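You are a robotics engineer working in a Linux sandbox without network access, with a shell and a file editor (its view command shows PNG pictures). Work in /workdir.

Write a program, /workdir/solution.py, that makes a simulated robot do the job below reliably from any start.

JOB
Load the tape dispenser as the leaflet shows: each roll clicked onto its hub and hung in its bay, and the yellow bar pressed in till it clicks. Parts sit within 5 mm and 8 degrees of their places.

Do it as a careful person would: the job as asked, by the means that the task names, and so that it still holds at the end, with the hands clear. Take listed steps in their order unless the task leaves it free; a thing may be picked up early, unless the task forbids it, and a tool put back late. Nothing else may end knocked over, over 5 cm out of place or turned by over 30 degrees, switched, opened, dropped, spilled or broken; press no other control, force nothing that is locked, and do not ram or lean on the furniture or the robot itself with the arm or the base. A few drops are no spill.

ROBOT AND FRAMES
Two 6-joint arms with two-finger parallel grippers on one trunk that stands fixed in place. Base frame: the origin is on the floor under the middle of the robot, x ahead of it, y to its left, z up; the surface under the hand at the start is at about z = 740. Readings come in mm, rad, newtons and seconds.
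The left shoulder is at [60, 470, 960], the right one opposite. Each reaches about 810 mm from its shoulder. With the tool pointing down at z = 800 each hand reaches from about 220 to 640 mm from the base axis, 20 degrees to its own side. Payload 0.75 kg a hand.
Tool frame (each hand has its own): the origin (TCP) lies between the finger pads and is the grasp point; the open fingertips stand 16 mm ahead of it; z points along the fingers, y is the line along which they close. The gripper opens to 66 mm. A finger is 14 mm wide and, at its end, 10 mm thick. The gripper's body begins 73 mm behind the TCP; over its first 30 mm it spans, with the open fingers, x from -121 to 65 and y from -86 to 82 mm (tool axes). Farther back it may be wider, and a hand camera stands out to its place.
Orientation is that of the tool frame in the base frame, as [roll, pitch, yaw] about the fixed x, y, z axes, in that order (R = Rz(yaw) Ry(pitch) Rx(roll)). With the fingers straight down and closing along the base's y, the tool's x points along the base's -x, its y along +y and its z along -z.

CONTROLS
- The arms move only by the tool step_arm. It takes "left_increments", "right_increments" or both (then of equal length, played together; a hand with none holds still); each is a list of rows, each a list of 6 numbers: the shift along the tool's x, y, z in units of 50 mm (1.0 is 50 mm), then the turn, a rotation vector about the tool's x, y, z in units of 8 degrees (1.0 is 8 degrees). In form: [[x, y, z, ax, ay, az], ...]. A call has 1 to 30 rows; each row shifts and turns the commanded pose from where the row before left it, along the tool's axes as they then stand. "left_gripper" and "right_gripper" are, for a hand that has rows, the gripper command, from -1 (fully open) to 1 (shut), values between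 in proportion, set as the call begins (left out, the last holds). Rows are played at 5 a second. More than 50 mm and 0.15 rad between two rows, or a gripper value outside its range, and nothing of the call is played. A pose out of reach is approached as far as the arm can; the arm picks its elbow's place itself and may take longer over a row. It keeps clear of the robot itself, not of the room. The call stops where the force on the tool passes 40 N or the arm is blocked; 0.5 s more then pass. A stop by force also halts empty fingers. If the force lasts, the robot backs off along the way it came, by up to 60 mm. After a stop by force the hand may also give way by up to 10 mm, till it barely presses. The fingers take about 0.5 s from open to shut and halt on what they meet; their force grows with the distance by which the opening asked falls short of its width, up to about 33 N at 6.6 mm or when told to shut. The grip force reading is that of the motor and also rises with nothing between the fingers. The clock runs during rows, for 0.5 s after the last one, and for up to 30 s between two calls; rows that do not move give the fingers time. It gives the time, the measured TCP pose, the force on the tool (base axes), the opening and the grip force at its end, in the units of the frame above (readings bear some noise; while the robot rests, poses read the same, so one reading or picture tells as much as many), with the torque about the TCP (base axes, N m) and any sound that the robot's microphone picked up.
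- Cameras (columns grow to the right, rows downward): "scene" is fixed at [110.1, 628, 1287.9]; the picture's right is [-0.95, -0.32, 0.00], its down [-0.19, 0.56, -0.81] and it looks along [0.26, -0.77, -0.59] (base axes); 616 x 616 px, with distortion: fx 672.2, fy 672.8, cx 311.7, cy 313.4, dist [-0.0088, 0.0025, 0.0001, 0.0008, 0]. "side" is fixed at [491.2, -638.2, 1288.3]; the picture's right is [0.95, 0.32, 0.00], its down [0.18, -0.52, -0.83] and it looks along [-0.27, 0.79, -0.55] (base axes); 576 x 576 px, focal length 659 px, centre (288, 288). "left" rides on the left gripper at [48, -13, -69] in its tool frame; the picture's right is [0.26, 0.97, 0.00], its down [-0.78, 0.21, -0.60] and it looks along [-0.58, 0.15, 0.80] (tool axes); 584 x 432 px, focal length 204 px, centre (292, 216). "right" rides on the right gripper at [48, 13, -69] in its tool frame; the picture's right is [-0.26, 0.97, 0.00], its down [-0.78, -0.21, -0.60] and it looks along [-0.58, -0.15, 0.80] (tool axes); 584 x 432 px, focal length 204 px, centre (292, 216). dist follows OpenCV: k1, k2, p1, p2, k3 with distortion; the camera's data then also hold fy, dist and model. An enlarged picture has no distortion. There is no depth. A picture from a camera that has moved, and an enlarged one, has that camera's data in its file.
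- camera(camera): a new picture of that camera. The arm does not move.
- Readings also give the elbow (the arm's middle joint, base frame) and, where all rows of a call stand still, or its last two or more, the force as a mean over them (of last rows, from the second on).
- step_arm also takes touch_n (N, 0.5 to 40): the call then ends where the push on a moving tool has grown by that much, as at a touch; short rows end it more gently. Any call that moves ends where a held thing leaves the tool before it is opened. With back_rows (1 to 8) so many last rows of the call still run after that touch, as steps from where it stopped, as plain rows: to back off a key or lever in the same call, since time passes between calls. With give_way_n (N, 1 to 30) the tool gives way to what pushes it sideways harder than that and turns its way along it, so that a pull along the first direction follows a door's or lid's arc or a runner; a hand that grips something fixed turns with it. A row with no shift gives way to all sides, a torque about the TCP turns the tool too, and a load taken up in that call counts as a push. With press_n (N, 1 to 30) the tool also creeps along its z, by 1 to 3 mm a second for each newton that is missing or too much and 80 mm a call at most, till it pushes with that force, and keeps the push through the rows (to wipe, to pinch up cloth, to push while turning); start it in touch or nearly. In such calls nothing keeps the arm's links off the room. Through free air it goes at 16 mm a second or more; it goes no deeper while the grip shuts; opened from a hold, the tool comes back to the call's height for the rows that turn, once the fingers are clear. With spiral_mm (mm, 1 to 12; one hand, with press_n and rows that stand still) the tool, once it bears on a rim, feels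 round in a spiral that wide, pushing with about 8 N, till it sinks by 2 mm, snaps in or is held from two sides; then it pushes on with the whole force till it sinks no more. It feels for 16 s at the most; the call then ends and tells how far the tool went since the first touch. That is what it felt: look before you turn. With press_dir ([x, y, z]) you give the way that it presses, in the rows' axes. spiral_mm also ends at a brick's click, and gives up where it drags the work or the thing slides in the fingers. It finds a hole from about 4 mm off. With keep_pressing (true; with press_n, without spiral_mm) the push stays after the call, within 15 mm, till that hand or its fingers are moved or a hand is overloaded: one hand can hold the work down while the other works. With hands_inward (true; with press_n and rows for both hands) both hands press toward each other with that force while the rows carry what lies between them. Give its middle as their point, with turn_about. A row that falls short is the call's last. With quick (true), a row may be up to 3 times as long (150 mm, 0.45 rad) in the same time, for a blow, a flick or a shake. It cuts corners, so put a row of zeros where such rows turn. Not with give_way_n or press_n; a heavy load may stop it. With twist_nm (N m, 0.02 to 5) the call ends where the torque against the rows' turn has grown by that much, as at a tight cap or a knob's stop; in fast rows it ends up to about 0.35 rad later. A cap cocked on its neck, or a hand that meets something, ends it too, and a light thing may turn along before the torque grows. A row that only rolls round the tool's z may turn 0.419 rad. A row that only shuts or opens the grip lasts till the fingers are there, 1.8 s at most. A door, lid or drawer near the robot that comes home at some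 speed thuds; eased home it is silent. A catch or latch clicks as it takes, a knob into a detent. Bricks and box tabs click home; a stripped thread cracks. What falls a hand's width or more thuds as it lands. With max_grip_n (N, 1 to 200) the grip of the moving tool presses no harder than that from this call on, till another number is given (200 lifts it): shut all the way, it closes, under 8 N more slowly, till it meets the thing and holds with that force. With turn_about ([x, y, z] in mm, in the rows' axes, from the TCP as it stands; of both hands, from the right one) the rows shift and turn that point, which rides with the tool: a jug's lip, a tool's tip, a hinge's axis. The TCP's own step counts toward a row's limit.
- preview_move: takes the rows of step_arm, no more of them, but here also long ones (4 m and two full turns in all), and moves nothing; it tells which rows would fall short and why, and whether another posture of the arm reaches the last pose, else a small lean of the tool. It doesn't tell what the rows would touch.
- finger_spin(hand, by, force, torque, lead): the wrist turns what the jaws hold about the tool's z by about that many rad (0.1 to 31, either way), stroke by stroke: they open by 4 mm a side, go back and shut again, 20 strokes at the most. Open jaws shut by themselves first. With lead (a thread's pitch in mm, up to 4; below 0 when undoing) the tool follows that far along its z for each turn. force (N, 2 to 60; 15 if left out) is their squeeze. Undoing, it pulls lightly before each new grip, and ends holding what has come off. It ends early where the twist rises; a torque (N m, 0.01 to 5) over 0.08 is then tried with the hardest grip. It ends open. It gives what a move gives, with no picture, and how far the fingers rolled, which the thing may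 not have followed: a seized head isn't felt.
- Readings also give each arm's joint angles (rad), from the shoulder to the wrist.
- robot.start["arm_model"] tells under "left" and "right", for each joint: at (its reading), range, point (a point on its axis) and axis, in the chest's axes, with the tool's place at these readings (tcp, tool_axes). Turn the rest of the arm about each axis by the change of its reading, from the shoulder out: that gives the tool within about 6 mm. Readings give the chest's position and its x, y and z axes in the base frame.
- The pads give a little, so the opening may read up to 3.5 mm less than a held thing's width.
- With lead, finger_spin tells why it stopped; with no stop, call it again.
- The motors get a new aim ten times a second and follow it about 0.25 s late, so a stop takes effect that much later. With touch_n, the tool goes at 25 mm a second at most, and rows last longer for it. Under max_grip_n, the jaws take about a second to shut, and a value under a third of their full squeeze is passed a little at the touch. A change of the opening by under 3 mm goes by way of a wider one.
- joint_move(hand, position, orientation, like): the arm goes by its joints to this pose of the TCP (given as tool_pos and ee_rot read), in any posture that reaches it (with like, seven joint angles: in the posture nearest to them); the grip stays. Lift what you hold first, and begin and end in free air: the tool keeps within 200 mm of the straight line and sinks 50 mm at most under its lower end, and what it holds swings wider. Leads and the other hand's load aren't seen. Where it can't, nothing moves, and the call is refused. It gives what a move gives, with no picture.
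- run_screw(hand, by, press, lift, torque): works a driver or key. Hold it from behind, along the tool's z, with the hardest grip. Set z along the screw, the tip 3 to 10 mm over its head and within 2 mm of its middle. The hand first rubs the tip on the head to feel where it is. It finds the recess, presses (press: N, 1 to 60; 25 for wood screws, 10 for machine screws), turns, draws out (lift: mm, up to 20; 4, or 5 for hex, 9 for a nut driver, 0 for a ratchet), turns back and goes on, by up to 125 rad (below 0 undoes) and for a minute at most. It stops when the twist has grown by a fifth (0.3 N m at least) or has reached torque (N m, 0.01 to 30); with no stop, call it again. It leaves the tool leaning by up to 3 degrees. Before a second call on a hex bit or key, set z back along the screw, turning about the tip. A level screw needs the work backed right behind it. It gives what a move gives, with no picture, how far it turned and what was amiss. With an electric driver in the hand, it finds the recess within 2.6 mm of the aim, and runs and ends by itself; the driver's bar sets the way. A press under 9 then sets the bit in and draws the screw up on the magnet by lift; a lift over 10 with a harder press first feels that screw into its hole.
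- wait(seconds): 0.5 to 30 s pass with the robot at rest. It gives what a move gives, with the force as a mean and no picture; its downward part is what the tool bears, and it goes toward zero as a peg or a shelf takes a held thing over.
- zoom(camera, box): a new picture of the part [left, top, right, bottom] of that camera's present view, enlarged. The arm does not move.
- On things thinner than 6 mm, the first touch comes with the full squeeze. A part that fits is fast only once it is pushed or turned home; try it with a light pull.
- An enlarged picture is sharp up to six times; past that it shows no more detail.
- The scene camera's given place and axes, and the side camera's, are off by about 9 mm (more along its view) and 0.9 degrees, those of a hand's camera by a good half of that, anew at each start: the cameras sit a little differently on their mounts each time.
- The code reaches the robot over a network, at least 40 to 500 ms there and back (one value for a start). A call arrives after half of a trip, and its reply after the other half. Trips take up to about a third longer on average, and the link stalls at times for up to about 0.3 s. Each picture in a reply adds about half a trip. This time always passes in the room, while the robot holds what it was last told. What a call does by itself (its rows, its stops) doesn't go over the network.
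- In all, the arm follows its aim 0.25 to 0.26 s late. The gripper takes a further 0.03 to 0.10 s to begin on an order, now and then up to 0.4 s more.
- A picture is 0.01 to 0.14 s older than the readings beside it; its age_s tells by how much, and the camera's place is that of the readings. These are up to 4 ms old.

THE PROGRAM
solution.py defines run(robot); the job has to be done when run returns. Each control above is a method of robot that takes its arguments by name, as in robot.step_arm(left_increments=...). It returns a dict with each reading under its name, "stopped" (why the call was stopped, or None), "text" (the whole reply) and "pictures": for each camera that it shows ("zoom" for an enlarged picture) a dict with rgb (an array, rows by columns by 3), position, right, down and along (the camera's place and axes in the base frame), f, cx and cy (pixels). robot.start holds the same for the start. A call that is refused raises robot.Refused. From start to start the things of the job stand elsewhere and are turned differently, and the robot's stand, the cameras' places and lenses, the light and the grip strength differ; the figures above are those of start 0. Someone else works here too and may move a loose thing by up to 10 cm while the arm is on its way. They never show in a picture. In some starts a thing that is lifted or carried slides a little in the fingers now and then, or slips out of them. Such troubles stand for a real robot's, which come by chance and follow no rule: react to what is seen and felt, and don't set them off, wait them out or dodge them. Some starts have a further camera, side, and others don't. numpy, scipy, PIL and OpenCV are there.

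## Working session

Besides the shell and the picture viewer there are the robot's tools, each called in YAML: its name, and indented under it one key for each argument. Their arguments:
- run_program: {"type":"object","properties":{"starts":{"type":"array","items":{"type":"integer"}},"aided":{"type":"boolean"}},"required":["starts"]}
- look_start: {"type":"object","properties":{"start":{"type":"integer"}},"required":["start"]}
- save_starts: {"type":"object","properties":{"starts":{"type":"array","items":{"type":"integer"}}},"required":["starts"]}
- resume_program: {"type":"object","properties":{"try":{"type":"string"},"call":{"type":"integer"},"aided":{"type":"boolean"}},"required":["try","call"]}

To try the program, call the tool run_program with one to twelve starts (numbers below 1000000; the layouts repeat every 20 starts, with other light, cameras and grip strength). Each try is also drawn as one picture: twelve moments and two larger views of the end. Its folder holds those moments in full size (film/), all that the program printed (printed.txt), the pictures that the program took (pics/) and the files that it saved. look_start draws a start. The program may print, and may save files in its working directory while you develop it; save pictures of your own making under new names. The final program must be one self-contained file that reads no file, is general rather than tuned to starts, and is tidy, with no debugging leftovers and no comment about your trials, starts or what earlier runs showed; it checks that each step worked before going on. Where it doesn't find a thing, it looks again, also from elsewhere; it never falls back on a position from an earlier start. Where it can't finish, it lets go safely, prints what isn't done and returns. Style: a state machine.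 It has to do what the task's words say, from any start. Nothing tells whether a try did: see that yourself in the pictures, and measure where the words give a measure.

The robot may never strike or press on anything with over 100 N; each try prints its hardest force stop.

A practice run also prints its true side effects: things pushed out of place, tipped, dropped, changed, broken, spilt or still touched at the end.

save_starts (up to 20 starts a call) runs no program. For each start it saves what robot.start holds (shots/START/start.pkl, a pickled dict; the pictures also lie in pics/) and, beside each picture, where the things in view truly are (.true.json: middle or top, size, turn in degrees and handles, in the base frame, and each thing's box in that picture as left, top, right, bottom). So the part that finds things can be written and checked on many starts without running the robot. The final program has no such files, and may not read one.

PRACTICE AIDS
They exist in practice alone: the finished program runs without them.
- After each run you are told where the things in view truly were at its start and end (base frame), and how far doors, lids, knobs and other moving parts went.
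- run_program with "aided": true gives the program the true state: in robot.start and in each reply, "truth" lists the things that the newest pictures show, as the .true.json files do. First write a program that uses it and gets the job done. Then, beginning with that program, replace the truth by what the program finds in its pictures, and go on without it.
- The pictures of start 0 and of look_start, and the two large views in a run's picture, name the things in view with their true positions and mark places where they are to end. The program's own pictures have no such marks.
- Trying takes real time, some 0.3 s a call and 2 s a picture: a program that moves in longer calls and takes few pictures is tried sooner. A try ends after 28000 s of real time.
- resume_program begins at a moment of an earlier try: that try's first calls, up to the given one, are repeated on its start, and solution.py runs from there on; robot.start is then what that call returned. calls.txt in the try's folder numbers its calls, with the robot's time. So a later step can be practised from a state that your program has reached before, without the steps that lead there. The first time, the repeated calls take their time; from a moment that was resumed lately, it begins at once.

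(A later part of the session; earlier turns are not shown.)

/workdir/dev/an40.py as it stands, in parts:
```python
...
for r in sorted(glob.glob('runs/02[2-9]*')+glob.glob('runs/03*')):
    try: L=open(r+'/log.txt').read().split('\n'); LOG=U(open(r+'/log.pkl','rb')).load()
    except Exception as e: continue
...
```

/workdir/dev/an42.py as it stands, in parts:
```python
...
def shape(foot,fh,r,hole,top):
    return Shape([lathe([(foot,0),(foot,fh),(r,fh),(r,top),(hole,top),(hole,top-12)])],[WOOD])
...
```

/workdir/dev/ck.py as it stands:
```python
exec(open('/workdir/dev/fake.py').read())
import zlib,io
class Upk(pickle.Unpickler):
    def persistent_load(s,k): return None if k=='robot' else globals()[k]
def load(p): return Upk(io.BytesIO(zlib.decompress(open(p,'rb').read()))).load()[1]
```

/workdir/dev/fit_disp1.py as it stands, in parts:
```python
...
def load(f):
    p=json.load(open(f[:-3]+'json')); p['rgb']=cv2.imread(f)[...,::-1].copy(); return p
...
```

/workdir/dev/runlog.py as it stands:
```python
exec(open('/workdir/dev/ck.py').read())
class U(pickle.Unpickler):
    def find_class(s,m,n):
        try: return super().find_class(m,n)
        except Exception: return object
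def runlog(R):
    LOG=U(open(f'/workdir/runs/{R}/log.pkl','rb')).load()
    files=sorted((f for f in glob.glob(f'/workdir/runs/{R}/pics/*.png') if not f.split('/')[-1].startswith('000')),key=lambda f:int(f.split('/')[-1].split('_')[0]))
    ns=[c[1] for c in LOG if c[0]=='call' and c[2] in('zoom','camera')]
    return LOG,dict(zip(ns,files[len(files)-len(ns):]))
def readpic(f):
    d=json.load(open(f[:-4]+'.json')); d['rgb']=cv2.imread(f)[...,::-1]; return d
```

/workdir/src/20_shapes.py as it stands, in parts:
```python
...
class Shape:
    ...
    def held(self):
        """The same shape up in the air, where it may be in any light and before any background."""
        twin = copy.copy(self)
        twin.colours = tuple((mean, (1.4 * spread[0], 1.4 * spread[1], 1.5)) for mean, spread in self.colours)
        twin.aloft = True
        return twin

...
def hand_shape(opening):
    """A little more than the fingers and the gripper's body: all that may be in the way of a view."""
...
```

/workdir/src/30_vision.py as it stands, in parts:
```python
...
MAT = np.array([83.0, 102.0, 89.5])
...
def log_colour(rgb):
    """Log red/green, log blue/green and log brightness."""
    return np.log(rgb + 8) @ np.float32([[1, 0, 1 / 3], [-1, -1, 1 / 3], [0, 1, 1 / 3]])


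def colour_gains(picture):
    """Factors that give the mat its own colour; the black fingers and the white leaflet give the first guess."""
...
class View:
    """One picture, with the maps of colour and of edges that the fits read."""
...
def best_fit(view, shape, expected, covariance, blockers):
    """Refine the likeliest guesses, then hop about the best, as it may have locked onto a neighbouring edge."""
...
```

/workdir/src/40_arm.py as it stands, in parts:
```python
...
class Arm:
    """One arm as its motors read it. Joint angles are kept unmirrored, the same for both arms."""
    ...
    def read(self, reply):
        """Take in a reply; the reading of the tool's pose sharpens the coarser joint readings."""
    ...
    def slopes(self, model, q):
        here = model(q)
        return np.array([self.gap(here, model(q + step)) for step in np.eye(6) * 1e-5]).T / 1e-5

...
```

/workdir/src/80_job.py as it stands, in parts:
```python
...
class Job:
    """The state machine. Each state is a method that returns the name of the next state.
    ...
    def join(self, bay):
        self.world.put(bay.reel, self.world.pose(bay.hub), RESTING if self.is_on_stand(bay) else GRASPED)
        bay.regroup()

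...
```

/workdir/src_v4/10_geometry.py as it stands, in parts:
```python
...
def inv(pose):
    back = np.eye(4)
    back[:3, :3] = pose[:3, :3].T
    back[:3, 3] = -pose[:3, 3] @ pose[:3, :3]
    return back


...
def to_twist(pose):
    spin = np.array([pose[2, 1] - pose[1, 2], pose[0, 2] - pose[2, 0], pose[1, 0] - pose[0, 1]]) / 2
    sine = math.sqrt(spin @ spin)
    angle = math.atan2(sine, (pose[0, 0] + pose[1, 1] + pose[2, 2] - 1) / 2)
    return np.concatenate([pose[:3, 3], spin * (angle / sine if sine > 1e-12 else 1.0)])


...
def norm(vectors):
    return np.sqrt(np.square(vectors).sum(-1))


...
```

```bash
cd /workdir && cat > dev/gains4.py <<'E'
exec(open('/workdir/dev/runlog.py').read())
seen={}
for f in glob.glob('/workdir/runs/*/pics/000_*.png')+glob.glob('/workdir/shots/*/pics/000_*.png'):
    cam=f.split('_')[-1][:-4]
    if cam in('left','right','scene','side'): seen.setdefault((int(f.split('/')[3].split('start')[-1]),cam),f)
rows=[]
for k,f in seen.items():
    rgb=np.float32(cv2.imread(f)[...,::-1]); g=rgb.mean(2); ga=colour_gains({'rgb':rgb})
    r=cv2.blur(rgb,(3,3)).reshape(-1,3); sh=(norm((log_colour(r*ga)-log_colour(MAT))/(0.1,0.1,0.8))<1).mean()
    hp=g-cv2.GaussianBlur(g,(0,0),1.5); lo=cv2.GaussianBlur(g,(0,0),2)
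    grad=np.hypot(cv2.Sobel(lo,-1,1,0),cv2.Sobel(lo,-1,0,1))/8
    flat=cv2.dilate(grad,np.ones((5,5)))<0.7
    noise=hp[flat&(lo<245)].std()
    gr=np.hypot(cv2.Sobel(g,-1,1,0),cv2.Sobel(g,-1,0,1))/8
    sharp=np.percentile(gr,99.5)/np.percentile(grad,99.5)
    rows.append((k,noise*ga.mean(),sharp,ga[0]/ga[1],ga[2]/ga[1],ga.mean(),sh,(g>250).mean()))
print(len(rows))
for j,n in enumerate(['noise','sharp','r','b','gain','mat','sat'],1):
    s=sorted(rows,key=lambda r:r[j]); print(n,' '.join('%d%s:%.2f'%(r[0][0],r[0][1][:2],r[j]) for r in s[:7]+[s[len(s)//2]]+s[-8:]))
pickle.dump(seen,open('/tmp/seen.pkl','wb'))
E
python dev/gains4.py
```

```text
404
noise 1012le:0.50 16sc:0.53 1004sc:0.53 1027ri:0.54 33le:0.55 67ri:0.56 1004si:0.56 1017si:0.75 1039ri:1.04 18ri:1.05 26si:1.07 42ri:1.09 57le:1.15 12ri:1.24 48ri:1.27 63le:2.07
sharp 51ri:1.79 53ri:1.79 1010ri:1.80 27ri:1.83 1032le:1.83 1014le:1.86 40ri:1.88 1025sc:2.60 7si:3.47 1032si:3.47 1001si:3.48 1020si:3.49 45si:3.50 55si:3.53 1015si:3.54 10si:3.59
r 1000si:0.91 3le:0.92 1002sc:0.92 12si:0.92 58le:0.93 66sc:0.93 2si:0.94 1013ri:1.01 1008le:1.11 40si:1.11 68sc:1.11 65sc:1.12 13ri:1.12 64si:1.18 3sc:1.19 6ri:1.42
b 6ri:0.87 1014le:0.89 26sc:0.90 64si:0.90 3sc:0.90 1014ri:0.90 27ri:0.91 1010le:0.99 33sc:1.07 1025le:1.07 1032le:1.07 4sc:1.07 1023ri:1.08 4ri:1.08 33si:1.08 1023si:1.08
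gain 66sc:0.70 1008sc:0.74 1027ri:0.76 19le:0.76 33le:0.77 67le:0.77 1004si:0.77 1033si:1.05 34ri:1.42 40ri:1.42 1005ri:1.44 48ri:1.49 18ri:1.52 69sc:1.53 57le:1.56 63le:3.07
mat 29si:0.03 1014si:0.03 1026si:0.03 31si:0.04 65si:0.04 34sc:0.04 24si:0.04 1018sc:0.11 22le:0.19 1019le:0.20 1022sc:0.20 1009sc:0.20 1029si:0.21 27sc:0.21 45sc:0.21 10sc:0.23
sat 12sc:0.00 12si:0.00 33ri:0.00 69sc:0.00 69le:0.00 69ri:0.00 48sc:0.00 10ri:0.00 4le:0.11 1027le:0.12 33si:0.13 67le:0.13 33le:0.13 1031le:0.14 60ri:0.17 66sc:0.17
```

```bash
cd /workdir && cat > dev/stress.py <<'E'
# stress.py PART NPARTS kinds... : repeats logged tracking fits on degraded pictures
exec(open('/workdir/dev/runlog.py').read())
import collections
d=pickle.load(open('/workdir/shots/0/start.pkl','rb'))
class R: start=d
J=Job(R); TH={t.name:t for t in J.things}
rng=np.random.default_rng(1)
def degrade(rgb,kind):
    x=np.float32(rgb)
    if kind=='dark': x=x*0.25+rng.normal(size=x.shape)*1.0
    if kind=='bright': x=x*1.7
    if kind=='glare': x=x*2.3
    if kind=='warm': x=x*(1.3,1,0.72)
    if kind=='cold': x=x*(0.72,1,1.3)
    if kind=='green': x=x*(0.8,1.15,0.8)
    if kind=='pink': x=x*(1.15,0.8,1.15)
    if kind=='blur': x=cv2.GaussianBlur(x,(0,0),2.2)
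    if kind=='grain': x=x+rng.normal(size=x.shape)*9
    if kind=='haze': x=x*0.65+60
    return np.clip(np.rint(x),0,255).astype(np.uint8)
def cases(run):
    LOG,pics=runlog(run); whole={h:f'/workdir/runs/{run}/pics/000_{h}.png' for h in('left','right')}
    for e in LOG:
        if e[0]=='call' and e[2]=='camera': whole[e[3]['camera']]=pics[e[1]]
        if e[0]=='fit' and e[7]: yield run,e,pics[e[1]],whole[e[2]]
if __name__=='__main__':
    cv2.setNumThreads(1)
    kinds=sys.argv[2:]; N=int(sys.argv[1])
    C=[c for r in ['036_start52','036_start55','036_start56','038_start58','038_start61','038_start62'] for c in cases(r)]
    C=[C[i] for i in np.random.default_rng(0).permutation(len(C))[:N]]
    for kind in kinds:
        bad=[];dev=[];t0=time.time()
        for run,e,pf,wf in C:
            p=readpic(pf); p['rgb']=degrade(p['rgb'],kind); g=colour_gains({'rgb':degrade(readpic(wf)['rgb'],kind)})
            v=View(p,g); t=TH[e[3]]; bl=list(zip([hand_shape(o) for o in e[8]]+[TH[n].shape for n in e[11]],e[10]))
            f=best_fit(v,t.shape.held() if e[9] else t.shape,e[4],e[5],bl)
            px=np.sqrt(np.mean((f.slopes@to_twist(inv(f.pose)@e[6]))**2)) if f.quality else 99
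            dev.append(px)
            if not f.good or px>2.5 or (not f.sure and f.share>.8): bad.append('%s/%d %s%s e%.2f c%.2f sh%.2f px%.1f%s'%(run[-2:],e[1],e[3],'*'*e[9],getattr(f,'edge',0),getattr(f,'colour',0),f.share,px,'' if f.good else ' REJ'))
        print(kind,'bad',len(bad),'of',len(C),'rej',sum('REJ' in b for b in bad),'median px %.2f'%np.median(dev),'%.0fs'%(time.time()-t0)); print('   '+'\n   '.join(bad[:10]),flush=True)
E
export OMP_NUM_THREADS=1 OPENBLAS_NUM_THREADS=1
(python dev/stress.py 70 none dark bright glare warm cold > /tmp/s1.txt 2>&1 &) ; python dev/stress.py 70 green pink blur grain haze > /tmp/s2.txt 2>&1; sleep 45; cat /tmp/s1.txt /tmp/s2.txt
```

```text
Still running in the background as job /tmp/bash_jobs.1000/7877d236c48f (pid 7281).
```

```bash
cat /tmp/s1.txt /tmp/s2.txt
```

```text
none bad 0 of 70 rej 0 median px 0.00 108s
   
dark bad 0 of 70 rej 0 median px 0.02 119s
   
bright bad 11 of 70 rej 2 median px 0.22 122s
   52/19 white roll e0.49 c0.90 sh1.00 px0.4 REJ
   56/65 bar e0.83 c0.00 sh0.85 px0.7
   52/320 white reel e0.54 c0.73 sh0.91 px0.4
   61/46 bar* e0.66 c0.05 sh0.83 px0.7
   52/22 bar e0.62 c0.13 sh1.00 px0.3
   58/286 kraft reel* e0.73 c0.15 sh1.00 px0.3
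   52/235 kraft roll e0.68 c0.03 sh0.80 px0.3
   52/101 white roll e0.50 c0.75 sh0.86 px0.2 REJ
   56/21 bar e0.63 c0.20 sh0.94 px0.3
   55/100 white roll e0.57 c0.64 sh0.86 px0.3
glare bad 36 of 70 rej 27 median px 0.46 101s
   55/64 white roll e0.47 c0.91 sh0.89 px0.6 REJ
   58/199 kraft roll* e0.55 c-0.17 sh0.69 px0.5 REJ
   55/269 kraft roll e0.67 c-0.09 sh0.91 px0.2
   52/19 white roll e0.36 c0.60 sh1.00 px0.6 REJ
   56/65 bar e0.70 c0.00 sh0.83 px1.3
   52/320 white reel e0.47 c0.36 sh0.91 px1.3 REJ
   61/165 white reel* e0.41 c0.69 sh1.00 px1.4 REJ
   61/69 white roll e0.49 c0.90 sh0.74 px0.5 REJ
   61/46 bar* e0.51 c-0.08 sh0.82 px1.7 REJ
   58/243 kraft reel e0.66 c0.18 sh0.99 px0.1
warm bad 2 of 70 rej 0 median px 0.02 96s
   52/101 white roll e0.86 c0.20 sh0.86 px0.0
   55/19 white roll e0.83 c0.30 sh1.00 px0.0
green bad 0 of 70 rej 0 median px 0.01 117s
   
pink bad 0 of 70 rej 0 median px 0.01 116s
   
blur bad 16 of 70 rej 5 median px 0.23 115s
   52/164 white reel* e0.60 c0.60 sh0.96 px0.2
   52/161 white reel* e0.60 c0.60 sh0.96 px0.2
   52/19 white roll e0.55 c0.74 sh1.00 px0.3
   62/154 white reel* e0.49 c0.54 sh0.99 px1.5 REJ
   52/320 white reel e0.50 c0.55 sh0.91 px0.7 REJ
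   61/165 white reel* e0.58 c0.62 sh1.00 px0.4
   61/46 bar* e0.60 c0.35 sh0.84 px0.1
   58/243 kraft reel e0.58 c0.58 sh0.98 px0.2
   52/22 bar e0.60 c0.24 sh1.00 px0.3
   61/18 dispenser e0.48 c0.83 sh1.00 px0.5 REJ
grain bad 0 of 70 rej 0 median px 0.03 94s
   
haze bad 26 of 70 rej 8 median px 0.03 92s
   62/285 kraft reel* e0.77 c-0.05 sh1.00 px0.1
   55/269 kraft roll e0.80 c0.09 sh0.91 px0.0
   52/164 white reel* e0.63 c0.46 sh0.96 px0.1
   52/161 white reel* e0.62 c0.45 sh0.96 px0.1
   52/320 white reel e0.57 c0.14 sh0.91 px0.0 REJ
   61/114 narrow hub e0.59 c0.19 sh0.69 px0.0 REJ
   62/18 narrow hub e0.67 c0.22 sh1.00 px0.0
   61/46 bar* e0.71 c0.18 sh0.83 px0.0
   58/243 kraft reel e0.73 c0.16 sh0.99 px0.0
   52/22 bar e0.80 c0.08 sh1.00 px0.0
```

```bash
cd /workdir && grep -H 'track . .* False' runs/0{26,27,28,29,36,38}_*/log.txt | sed -E 's/ +/ /g; s/ sd \[.*//; s#runs/##; s#/log.txt##' | cut -c1-130 | grep -v start63 | head -60; cat > dev/slides.py <<'E'
exec(open('/workdir/dev/runlog.py').read())
d=pickle.load(open('/workdir/shots/0/start.pkl','rb'))
M={h:Arm(h,d).mount for h in('left','right')}
n=0
for r in sorted(glob.glob('/workdir/runs/0[23][0-9]_*')):
    if r.split('/')[-1][:3] not in('026','027','028','029','036','038'): continue
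    try: LOG=U(open(r+'/log.pkl','rb')).load()
    except Exception: continue
    for e in LOG:
        if e[0]=='fit' and e[9] and e[7]:
            n+=1; a,b=M[e[2]]@e[4],M[e[2]]@e[6]
            if norm(a[:3,3])>130: continue
            t=to_twist(b@inv(a))*[1,1,1,57,57,57]
            if norm(to_twist(inv(a)@b)*[1,1,1,57,57,57*(e[3]=='bar')])>9: print(r.split('/')[-1],e[1],e[2][0],e[3],t.round(0))
print(n)
E
python dev/slides.py
```

```text
026_start26:28 track r dispenser False e0.28 c0.31 sh0.84 [ 2.2 -18.4 -8.9 13.1 -0.1 1. ]
026_start26:35 track r dispenser False e0.36 c0.37 sh0.95 [ -2.4 -25.9 -36. 5.9 -1.7 0.2]
029_start30:69 track l white roll False e0.84 c0.56 sh0.45 [46. 25.8 -0.2 -0.2 -0.2 -0.3]
029_start34:91 track r kraft roll False e0.87 c-0.88 sh0.36 [ 4.6 -6.5 -7.1 -1.1 13.1 -0. ]
029_start34:104 track l kraft roll False e0.47 c-0.42 sh0.77 [ -3.3 -6.6 -13.1 -0.8 9.7 -0. ]
029_start34:114 track r kraft roll False e0.75 c-0.78 sh0.93 [ -2.1 -5.2 -17.7 -0.7 7.7 -0. ]
029_start34:154 track r kraft roll False e0.82 c-0.78 sh0.31 [ 5.3 14.7 29.9 -1.1 -7. 0. ]
036_start57:42 track l dispenser False e0.34 c0.29 sh0.80 [ -7. -13. 0.6 11.5 -5.6 0.3]
038_start65:84 track l white roll False e0.37 c0.41 sh0.46 [ 11.5 33.7 13.2 -18.8 4.6 0.1]
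038_start65:95 track l white roll False e0.10 c0.10 sh1.00 [-13.8 -10.5 -10. -21.7 25.1 0. ]
038_start66:130 track l white roll False e0.82 c0.74 sh0.47 [49.6 22. 0.5 -0.4 -0.5 0.4]
038_start67:227 track r kraft roll False e0.36 c0.35 sh0.71 [ 19.6 -21.8 4.8 4.1 13.9 0.1]
038_start67:241 track l kraft roll False e0.41 c0.20 sh1.00 [ 32.7 -26.3 -21.8 14.1 12.2 0. ]
038_start68:43 track l dispenser False e0.29 c0.49 sh0.72 [ 21.3 -18.8 -2.3 -2.4 -17.3 -9.6]
038_start69:71 track l white roll False e0.30 c0.42 sh0.48 [ 22.9 -23.6 2.9 -3.7 14.7 -0. ]
038_start69:82 track l white roll False e0.82 c0.61 sh0.97 [ 40.8 -29.9 -1.3 0.1 0.1 -0. ]
029_start28 139 r white reel [-16.   0.  -6.   2.  -3.  -3.]
029_start29 137 r white reel [3. 2. 9. 1. 1. 2.]
029_start33 136 r white reel [ 3.  6. 10.  1.  1.  4.]
029_start35 138 r white reel [-10. -10.   4.  -1.  -2.   1.]
036_start51 38 l bar [ -5. -13.  25.  -5.  -4.  -1.]
036_start51 42 l bar [ -5.  15. -21.   6.   3.   0.]
036_start51 55 l bar [ 7.  0.  1. -1.  3. -1.]
036_start51 63 l bar [28. -1.  2.  0. -3.  1.]
036_start51 84 l bar [14.  0.  3.  0. -6.  0.]
036_start54 83 r bar [-2.  3. 12. -0.  1.  3.]
036_start55 139 r white reel [-11.  -5.   5.  -1.  -2.   1.]
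036_start56 158 r white reel [ 9. -0.  3.  1.  2. -1.]
038_start61 140 r white reel [-7.  3. -9.  2. -1. -1.]
038_start62 142 r white reel [ 2. -7. -4. -1.  1. -3.]
038_start64 169 r white reel [-11.  -3.  12.  -2.  -2.   2.]
038_start68 159 r white reel [-14.   4.  -7.   3.  -2.  -3.]
839grep: runs/027_*/log.txt: No such file or directory
```

```bash
cd /workdir; ls; wc -l src/*; cat tools/build.py
```

```text
dev
pics
runs
shots
solution.py
src
src_v1
src_v2
src_v3
src_v4
start0
tools
    98 src/10_geometry.py
   204 src/20_shapes.py
   244 src/30_vision.py
   239 src/40_arm.py
   163 src/50_eyes.py
   285 src/60_motion.py
   331 src/70_plans.py
   541 src/80_job.py
     2 src/90_run.py
  2107 total
import sys,glob,base64
# usage: build.py final | dev [extra.py] [checkpoint.pkl]
src=''.join(open(f).read() for f in sorted(glob.glob('/workdir/src/*.py')))
if sys.argv[1]=='dev':
    src+=open('/workdir/dev/dbg.py').read()
    for a in sys.argv[2:]:
        src+=open(a).read() if a.endswith('.py') else '\nRESUME = %r\n'%base64.b64encode(open(a,'rb').read())
open('/workdir/solution.py','w').write(src); compile(src,'solution.py','exec')
```

```bash
cd /workdir; cat src/30_vision.py
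```

```text
# ---------------------------------------------------------------- fitting shapes to pictures

MAT = np.array([83.0, 102.0, 89.5])
NOISE = RANDOM.normal(size=(6000, 6))


def log_colour(rgb):
    """Log red/green, log blue/green and log brightness."""
    return np.log(rgb + 8) @ np.float32([[1, 0, 1 / 3], [-1, -1, 1 / 3], [0, 1, 1 / 3]])


def colour_gains(picture):
    """Factors that give the mat its own colour; the black fingers and the white leaflet give the first guess."""
    rgb = cv2.blur(np.asarray(picture['rgb'], np.float32), (3, 3)).reshape(-1, 3)
    low, high = np.percentile(rgb.sum(1), (8, 22))
    black = rgb[(rgb.sum(1) >= low) & (rgb.sum(1) <= high)].mean(0) + 1
    gains = (black.mean() / black) ** 0.9 * 225 / (np.percentile(rgb.mean(1), 97) + 1)
    for _ in range(4):
        is_mat = norm((log_colour(rgb * gains) - log_colour(MAT)) / (0.1, 0.1, 0.8)) < 1
        if is_mat.mean() > 0.015:
            gains = MAT / np.median(rgb[is_mat], 0)
    return gains


class View:
    """One picture, with the maps of colour and of edges that the fits read."""

    def __init__(self, picture, gains):
        self.f, self.centre, self.gains = picture['f'], np.array([picture['cx'], picture['cy']]) - 0.5, gains
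        self.rgb = cv2.GaussianBlur(np.float32(picture['rgb'] * gains), (0, 0), 0.7)
        self.size = np.array(self.rgb.shape[1::-1])
        self.colour = log_colour(self.rgb) - log_colour(MAT)
        self.colour[np.median(picture['rgb'], 2) > 248] = WHITE[0]
        self.maps = {}

    def project(self, points):
        return points[..., :2] / np.maximum(points[..., 2:], 1.0) * self.f + self.centre

    def likeness(self, colours):
        """For each pixel, how well it matches one of these colours, from 0 to 1."""
        if colours not in self.maps:
            misfit = np.min([norm((self.colour - mean) / spread) for mean, spread in colours], 0)
            self.maps[colours] = (1 / (1 + (misfit / 1.3) ** 6)).astype(np.float32)
        return self.maps[colours]

    def mismatch(self, shape, pose):
        """How wrong the colours are at those of a shape's spots that face the camera, from 0 to 1."""
        errors = []
        for colour, there, points in shape.spots:
            seen = carry(pose, points)
            x, y = np.clip(self.project(seen[~shape.hides(pose, seen)]).round(), 0, self.size - 1).astype(int).T
            errors.extend(np.abs(self.likeness((colour,))[y, x] - there))
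        return sum(errors) / max(len(errors), 1)

    def ridges(self, blur):
        """For eight directions, how clearly an edge runs across that direction near each pixel."""
        if blur not in self.maps:
            smooth = cv2.GaussianBlur(self.rgb, (0, 0), 1.0)
            smooth_x, smooth_y = (cv2.Sobel(smooth, -1, *order) / 8 for order in ((1, 0), (0, 1)))
            xx, xy, yy = ((a * b).sum(2) / (smooth.mean(2) + 30) ** 2
                          for a, b in ((smooth_x, smooth_x), (smooth_x, smooth_y), (smooth_y, smooth_y)))
            layers = []
            for k in range(8):
                c, s = math.cos(k * math.pi / 8), math.sin(k * math.pi / 8)
                across = np.maximum(c * c * xx + 2 * c * s * xy + s * s * yy, 0)
                layer = across / (xx + yy + 0.05 ** 2)
                layers.append(cv2.GaussianBlur(layer ** 3, (0, 0), blur))
            self.maps[blur] = np.array(layers)
        return self.maps[blur]

    def nearest_edges(self, pixels, normals, reach):
        """How far along its normal each pixel is from an edge, and how sure that is."""
        steps = np.arange(-3 * reach - 3, 3 * reach + 3.1, 0.5)
        along = normals[:, ::-1] * [-1, 1]
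        lines = (pixels[:, None] + steps[:, None] * normals[:, None]).astype(np.float32)
        profile = np.mean([cv2.remap(self.rgb, lines + np.float32(k * along[:, None]), None, cv2.INTER_LINEAR,
                                     borderMode=cv2.BORDER_REPLICATE) for k in (-1.5, 0, 1.5)], 0)
        slope = norm(profile[:, 2:] - profile[:, :-2])
        before, here, after = slope[:, :-2], slope[:, 1:-1], slope[:, 2:]
        peak = 0.25 * (after - before) / np.maximum(2 * here - after - before, 1e-6)
        offset = steps[2:-2] + np.clip(peak, -0.25, 0.25)
        contrast = (here / (profile[:, 2:-2].mean(2) + 30)) ** 2
        weight = ((here >= before) & (here > after)) * contrast / (contrast + 0.09 ** 2)
        weight *= np.exp(-0.5 * (offset / reach) ** 2) * (0.2 + here / (here.max(1, keepdims=True) + 1e-9))
        total = weight.sum(1)
        return (weight * offset).sum(1) / (total + 1e-9), total / (total + 0.15)


class Outline:
    """Points on the visible edges of a shape, at a pose in the camera's frame."""

    def __init__(self, view, shape, pose, blockers, count):
        self.view, self.shape = view, shape
        start, end = shape.corners[shape.edges.T]
        front = ((shape.sides * (start - inv(pose)[:3, 3])[:, None]).sum(2) < 0).T
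        depth = np.minimum(carry(pose, start)[:, 2], carry(pose, end)[:, 2])
        shown = ((front[0] != front[1]) | (front[0] & shape.sharp)) & (depth > 5)
        start, way = start[shown], (end - start)[shown]
        lengths = norm(view.project(carry(pose, start + way)) - view.project(carry(pose, start))).clip(1e-6, 600)
        ends = np.cumsum(lengths)
        marks = np.arange(1.5, lengths.sum(), max(3.0, lengths.sum() / count))
        edge = np.searchsorted(ends, marks)
        points, way = start[edge] + way[edge] * (1 - (ends[edge] - marks) / lengths[edge])[:, None], way[edge]
        seen = carry(pose, points)
        own = ~shape.hides(pose, seen)
        pixels = view.project(seen)
        free = own & (pixels > 3).all(1) & (pixels < view.size - 4).all(1)
        for other, other_pose in blockers:
            free[free] = ~other.hides(other_pose, seen[free])
        self.points, self.way, self.share = points[free], way[free], free.sum() / max(own.sum(), 1)
        self.pixels, self.normals, self.slopes = self.linearise(pose)
        self.beside = [side * 2.5 * self.normals for side in (1, -1)]
        rays = [np.c_[(self.pixels + step - view.centre) / view.f, np.ones(len(step))] for step in self.beside]
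        self.inside = [shape.hides(pose, 3000 * ray) for ray in rays]

    def linearise(self, pose):
        """Pixels, edge normals, and how a twist of the shape moves each pixel along its normal."""
        seen = carry(pose, self.points)
        pixels = self.view.project(seen)
        along = self.view.project(carry(pose, self.points + 1e-3 * self.way)) - pixels
        normals = along[:, ::-1] * [-1, 1] / (norm(along)[:, None] + 1e-12)
        by_depth = -(normals * (pixels - self.view.centre)).sum(1)
        pull = np.c_[normals * self.view.f, by_depth] / seen[:, 2:] @ pose[:3, :3]
        return pixels, normals, np.c_[pull, np.cross(self.points, pull)]

    def scores(self, pose, twists, blur, most_around=1.0):
        """How well edges and colours agree with the picture after each of these twists.

        The shape's colour counts for it inside the outline and, up to most_around, against it outside.
        """
        view = self.view
        spin = twists[:, None, 3:]
        swing = np.cross(spin, self.points)
        pixels = view.project(carry(pose, self.points + twists[:, None, :3] + swing + np.cross(spin, swing) / 2))

        def index(at):
            at = np.clip(np.rint(at), 0, view.size - 1).astype(int)
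            return at[..., 1], at[..., 0]
        direction = np.rint(np.arctan2(self.normals[:, 1], self.normals[:, 0]) * 8 / math.pi).astype(int) % 8
        edges = view.ridges(blur)[(direction, *index(pixels))].mean(1)
        likeness = cv2.GaussianBlur(view.likeness(self.shape.colours), (0, 0), blur / 2)
        found, inside = np.hstack([likeness[index(pixels + step)] for step in self.beside]), np.hstack(self.inside)
        around = 0.25 if self.shape.aloft else np.minimum((found @ ~inside) / max((~inside).sum(), 1), most_around)
        return edges, (found @ inside) / max(inside.sum(), 1) - around


class Fit:
    """A shape's pose in the camera's frame, refined from a guess, with its covariance and quality."""

    # How many points of the outline are used, and how many pixels each round of refinement reaches.
    WIDE, NEAR = (240, ((7, 5, 4), (3, 2, 1.5, 1.2, 1))), (240, ((3, 3, 2), (2, 1.5, 1.2, 1)))
    FINE = 900, ((2, 1.5, 1.2), (1, 1, 1))

    def __init__(self, view, shape, pose, expected, covariance, blockers, stages=FINE):
        self.pose, self.quality, self.share = pose, 0.0, 0.0
        self.coloured = self.good = self.sure = False
        prior = np.linalg.inv(covariance)
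        for reaches in stages[1]:
            outline = Outline(view, shape, self.pose, blockers, stages[0])
            if len(outline.points) < 20:
                return
            for reach in reaches:
                pixels, normals, slopes = outline.linearise(self.pose)
                offsets, weights = view.nearest_edges(pixels, normals, reach)
                weighted = slopes.T * weights / (1.2 * reach) ** 2
                information, pull = weighted @ slopes, weighted @ offsets
                step = np.linalg.solve(information + prior, pull + prior @ to_twist(inv(self.pose) @ expected))
                self.pose = self.pose @ from_twist(step)
        self.covariance = np.linalg.inv(information + np.diag([1e-4] * 3 + [1.0] * 3))
        self.measured = self.covariance @ (pull - information @ step)
        self.share, self.edge, self.slopes = outline.share, weights.mean(), slopes
        self.colour = outline.scores(self.pose, np.zeros((1, 6)), 1.0, 0.2 if self.edge > 0.7 else 1.0)[1][0]
        self.quality = self.edge + 0.3 * self.colour
        self.coloured = self.colour > (0.12 if shape.aloft or {YELLOW, KRAFT} & set(shape.colours) else 0.3)
        self.good = self.edge > (0.5 if self.coloured else 0.62)
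        self.sure = self.coloured and self.edge > 0.5 and self.quality > 0.78


def likely_poses(view, shape, pose, covariance, blockers, tries, keep):
    """The best distinct poses among random draws round a pose, each with its score."""
    outline = Outline(view, shape, pose, blockers, 300)
    if len(outline.points) < 15:
        return []
    root = np.linalg.cholesky(covariance)
    spread = math.sqrt(((outline.slopes @ root) ** 2).sum(1).mean())
    blur = 1.0 if spread < 4 else 2.0 if spread < 12 else 4.0
    twists = NOISE[:tries] * np.linspace(0, 1, tries)[:, None] ** 0.2 * 1.5 @ root.T
    edges, colours = outline.scores(pose, twists, blur)
    scores, best = edges + 0.5 * colours, []
    for _ in range(keep):
        top = twists[scores.argmax()]
        scores[norm((twists - top) @ outline.slopes.T) < 1.5 * blur * math.sqrt(len(outline.points))] = -9
        for size in (0.3, 0.15, 0.08):
            near = top + np.vstack([np.zeros(6), NOISE[:min(tries // 15, 150)] @ root.T * size])
            edges, colours = outline.scores(pose, near, max(1.0, blur / 2))
            top = near[(edges + 0.5 * colours).argmax()]
        best.append(((edges + 0.5 * colours).max(), pose @ from_twist(top)))
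    return best


def best_fit(view, shape, expected, covariance, blockers):
    """Refine the likeliest guesses, then hop about the best, as it may have locked onto a neighbouring edge."""
    def refined(pose, stages):
        return Fit(view, shape, pose, expected, covariance, blockers, stages)
    tries, keep = (1500, 3) if covariance[:3, :3].trace() < 60 else (6000, 6)
    guesses = [expected] + [pose for _, pose in likely_poses(view, shape, expected, covariance, blockers, tries, keep)]
    fits = [refined(pose, stages) for pose in guesses for stages in (Fit.NEAR, Fit.WIDE)]
    best, idle = max(fits, key=lambda fit: fit.quality), 0
    while best.quality > 0 and idle < 10:
        spread = np.linalg.inv(best.slopes.T @ best.slopes / (9 * len(best.slopes)) + np.linalg.inv(covariance))
        hop = from_twist(np.linalg.cholesky(spread) @ RANDOM.normal(size=6))
        fit = refined(best.pose @ hop, Fit.NEAR if idle % 3 else Fit.WIDE)
        idle = 0 if fit.quality > best.quality + 0.02 else idle + 1
        best = fit if fit.quality > best.quality else best
    return refined(best.pose, Fit.FINE)


def colour_peaks(view, camera, shape, attitudes, favour, keep):
    """Poses on the table where the picture's colours look like the shape: the best attitudes at up to four places."""
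    cell, half = 3.0, int(shape.radius / 3.0) + 8
    x, y = np.meshgrid(190 + cell * np.arange(170), -450 + cell * np.arange(320))
    level = TABLE + carry(attitudes[0], shape.corners)[:, 2].mean()
    pixels = view.project(carry(inv(camera), np.dstack([x, y, np.full(x.shape, level)])))
    plan = cv2.remap(view.likeness(shape.colours), pixels.astype(np.float32), None, cv2.INTER_LINEAR)
    plan, layers = plan * np.float32(favour(x, y)), []
    for attitude in attitudes:
        inside = np.zeros((2 * half + 1,) * 2, np.uint8)
        for triangle in (carry(attitude, shape.corners)[shape.triangles, :2] / cell + half).round().astype(np.int32):
            cv2.fillConvexPoly(inside, triangle, 1)
        around = cv2.dilate(inside, np.ones((13, 13), np.uint8)) - cv2.dilate(inside, np.ones((5, 5), np.uint8))
        layers.append(cv2.filter2D(plan, -1, np.float32(inside / inside.sum() - around / around.sum())))
    layers, peaks = np.array(layers), []
    least = max(0.02, 0.15 * layers.max())
    for _ in range(4):
        peak = np.unravel_index(layers.argmax(), layers.shape)
        if layers[peak] < least:
            break
        near = np.hypot(x - x[peak[1:]], y - y[peak[1:]]) < 0.7 * shape.radius
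        local, layers[:, near] = layers[:, near], -1
        peaks += [move(x[near][local[k].argmax()], y[near][local[k].argmax()], TABLE) @ attitudes[k]
                  for k in np.argsort(-local.max(1))[:keep]]
    return peaks
```

```bash
cd /workdir; cat src/50_eyes.py
```

```text
# ---------------------------------------------------------------- looking

RESTING = (1.0, 1.0, 0.2, 0.002, 0.002, 0.02)
SHIFTED = (40.0, 40.0, 0.2, 0.002, 0.002, 0.4)
GRASPED = (2.5, 2.5, 2.5, 0.05, 0.05, 0.05)
ASKEW = (7.0, 7.0, 7.0, 0.15, 0.15, 0.15)
ROUGH = (7.0, 7.0, 6.0, 0.03, 0.03, 0.07)
ENOUGH_SHOWING = 0.2


class Eyes:
    """Takes pictures with the hand cameras and keeps the world up to date."""

    def __init__(self, robot, world, room, fingers):
        self.robot, self.world, self.room, self.fingers = robot, world, room, fingers
        self.arms, self.things = room.arms, room.things

    def view(self, arm, picture):
        """A whole picture, which also gives the camera's colour balance."""
        arm.whole = View(picture, colour_gains(picture))
        return arm.whole

    def snap(self, arm):
        for each in self.arms:
            self.world.drift(each)
        return self.view(arm, self.robot.camera(camera=arm.side)['pictures'][arm.side])

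    def close_up(self, arm, targets):
        """An enlarged picture of shapes, each given with its pose in the camera's frame and its leeway in mm."""
        size, pixels = arm.whole.size, []
        for shape, pose, leeway in targets:
            corners = np.clip(arm.whole.project(carry(pose, shape.corners)), 0, size)
            margin = 8 + leeway * arm.whole.f / norm(pose[:3, 3])
            pixels += [corners.min(0) - margin, corners.max(0) + margin]
        low, high = np.clip(np.min(pixels, 0), 0, size), np.clip(np.max(pixels, 0), 0, size)
        half = size / 2 * np.clip(((high - low) / size).max(), 0.25, 1.0)
        middle = np.clip((low + high) / 2, half, size - half)
        reply = self.robot.zoom(camera=arm.side, box=[int(v) for v in (*(middle - half), *(middle + half))])
        return View(reply['pictures']['zoom'], arm.whole.gains)

    def blockers(self, arm, ignored, tool=None):
        """What may block the arm's camera, with the tool where it is or at another pose."""
        world = self.world
        here = inv(world.camera(arm))
        there = here if tool is None else inv(tool @ world.mount(arm))
        hands = [(hand_shape(each.opening), (here if each is arm else there) @ world.tool(each)) for each in self.arms]
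        return hands + [(thing.shape, (here if thing.holder is arm else there) @ world.pose(thing))
                        for thing in self.things if thing not in ignored and thing.pose is not None]

    def showing(self, arm, thing, tool=None):
        """The share of a thing's outline that is in sight."""
        camera = self.world.camera(arm) if tool is None else tool @ self.world.mount(arm)
        pose = inv(camera) @ self.world.pose(thing)
        return Outline(arm.whole, thing.shape, pose, self.blockers(arm, [thing], tool), 200).share

    def calibrate(self, arm, view):
        """The fingers in the picture show how the camera sits on the hand. True if they did."""
        self.fingers.shape = fingers_shape(arm.opening)
        self.world.put(self.fingers, self.world.tool(arm), (0.2, 0.1, 0.2, 0.001, 0.001, 0.001), arm)
        expected, covariance = self.world.expect(arm, self.fingers)
        fit = best_fit(view, self.fingers.shape, expected, covariance, [])
        return fit.good and self.world.update(arm, self.fingers, fit, 40)

    def absorb(self, arm, thing, fit, fresh=None):
        """Take in a fit, from a fresh pose and spread if given. If it disagrees, then the thing has shifted."""
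        world = self.world
        seats = [inv(world.pose(thing)) @ world.pose(rider) for rider in thing.riders]
        if fresh:
            world.put(thing, *fresh)
        for spread in (np.zeros(6), GRASPED if thing.holder else 3 * np.array(RESTING), ASKEW):
            world.loosen(thing, spread)
            taken = world.update(arm, thing, fit, 35)
            if taken:
                break
        for rider, seat in zip(thing.riders, seats):
            world.put(rider, world.pose(thing) @ seat, GRASPED)
        return taken

    def track(self, arm, view, thing):
        """Fit a thing near where it should be. True if it was seen there."""
        expected, covariance = self.world.expect(arm, thing)
        shape, blockers = thing.shape.held() if thing.holder else thing.shape, self.blockers(arm, [thing])

        def attempt(slack):
            return best_fit(view, shape, expected, covariance + np.diag(thing.variances(slack)), blockers)
        fit = attempt(GRASPED if thing.holder else 2 * np.array(RESTING))
        if not fit.sure:
            second = attempt(ASKEW)
            fit = second if second.coloured and second.quality > fit.quality + 0.04 else fit
        return fit.good and fit.share > ENOUGH_SHOWING / 2 and self.absorb(arm, thing, fit)

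    def look(self, arm, things):
        """Take an enlarged picture of things. Returns those that should be in sight but are not where they were."""
        for each in self.arms:
            self.world.drift(each)
        things = [thing for thing in things if self.showing(arm, thing) > ENOUGH_SHOWING]
        if not things:
            return []
        expectations = [self.world.expect(arm, thing) for thing in things]
        view = self.close_up(arm, [(thing.shape, pose, 3 * math.sqrt(covariance[:3, :3].trace()))
                                   for thing, (pose, covariance) in zip(things, expectations)])
        return [thing for thing in things if not self.track(arm, view, thing)]

    def search(self, arm, view, thing, blockers, fallen):
        """Likely poses of a thing in a whole picture, the best first. A fallen one may lie anyhow, on anything."""
        camera, shape, favour = self.world.camera(arm), thing.shape, functools.partial(self.room.favour, thing)
        upright = [turn(2, yaw) @ thing.rests[0] for yaw in thing.yaws]
        peaks = colour_peaks(view, camera, shape, upright, favour, 1)
        poses = [pose @ turn(2, spin) for pose in peaks for spin in thing.spins]
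        for pose in colour_peaks(view, camera, shape, thing.tumbles, favour, 30) if fallen else []:
            ray = camera[:3, 3] - carry(pose, shape.middle)
            poses += [shifted(pose, ray / ray[2], height) for height in (0, 35, 70)]
        covariance = np.diag(thing.variances(ASKEW if fallen else ROUGH))
        tries, keep = (1500, 2) if len(poses) < 5 else (600, 1)
        poses += [] if thing.pose is None else [self.world.pose(thing)]
        guesses = [guess for pose in poses
                   for guess in likely_poses(view, shape, inv(camera) @ pose, covariance, blockers, tries, keep)]
        guesses = sorted(guesses, key=lambda guess: -guess[0])[:30 if fallen else 5]
        fits = [Fit(view, shape, pose, pose, covariance, blockers, Fit.NEAR) for _, pose in guesses]
        return [fit.pose for fit in sorted(fits, key=lambda fit: -fit.quality)
                if fit.good and fit.share > (0.35 if fallen else 0.6) and not thing.is_edge_on(fit.pose)]

    def identify(self, arm, thing, poses, blockers, fallen):
        """The best fit in close-ups of a thing at these poses in the camera's frame; None if there is no sure one."""
        camera, shape, worths = self.world.camera(arm), thing.shape, {}
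        covariance = np.diag(thing.variances(ASKEW if fallen else np.array(ROUGH) / 2))
        for pose in poses:
            view = self.close_up(arm, [(shape, pose, 10)])
            fits = [best_fit(view, shape, pose, covariance, blockers)]
            fits += [best_fit(view, shape, fits[0].pose @ twin, covariance, blockers) for twin in thing.twins if fallen]
            for fit in fits:
                if fit.sure and (not fallen or self.room.supports(thing, camera @ fit.pose)):
                    worths[fit] = fit.quality - 0.5 * view.mismatch(shape, fit.pose) - 0.3 * thing.is_edge_on(fit.pose)
            if worths and not fallen:
                break
        return max(worths, key=worths.get, default=None)

    def adopt(self, arm, thing, fit):
        """Start afresh on a thing from a fit, taking it to rest on the table where it looks so."""
        pose = self.world.camera(arm) @ fit.pose
        rest = max(thing.rests, key=lambda each: (pose @ inv(each))[2, 2])
        footing, spread = pose @ inv(rest), 3 * np.array(ASKEW)
        if not thing.tumbles or footing[2, 2] > 0.975 and abs(footing[2, 3] - TABLE) < (14 if arm.placed else 40):
            footing[2, 3] = TABLE
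            pose, spread = aligned(footing, 2, UP) @ rest, (np.reshape(SHIFTED, (2, 3)) @ np.abs(rest[:3, :3])).ravel()
        return self.absorb(arm, thing, fit, (pose, spread))

    def detect(self, arm, view, thing, fallen):
        """Search a whole picture for a thing and make sure in a close-up. True if it was found."""
        blockers = self.blockers(arm, [thing, *thing.riders])
        fit = self.identify(arm, thing, self.search(arm, view, thing, blockers, fallen)[:3], blockers, fallen)
        return fit is not None and not thing.is_edge_on(fit.pose) and self.adopt(arm, thing, fit)

    def examine(self, arm, thing):
        """Make sure from close by which way up a fallen thing lies. True if that could be seen."""
        self.snap(arm)
        expected, middle = self.world.expect(arm, thing)[0], thing.shape.middle
        fit = self.identify(arm, thing, [expected], self.blockers(arm, [thing]), True)
        if fit is None or norm(carry(fit.pose, middle) - carry(expected, middle)) > 25:
            return False
        return self.adopt(arm, thing, fit)
```

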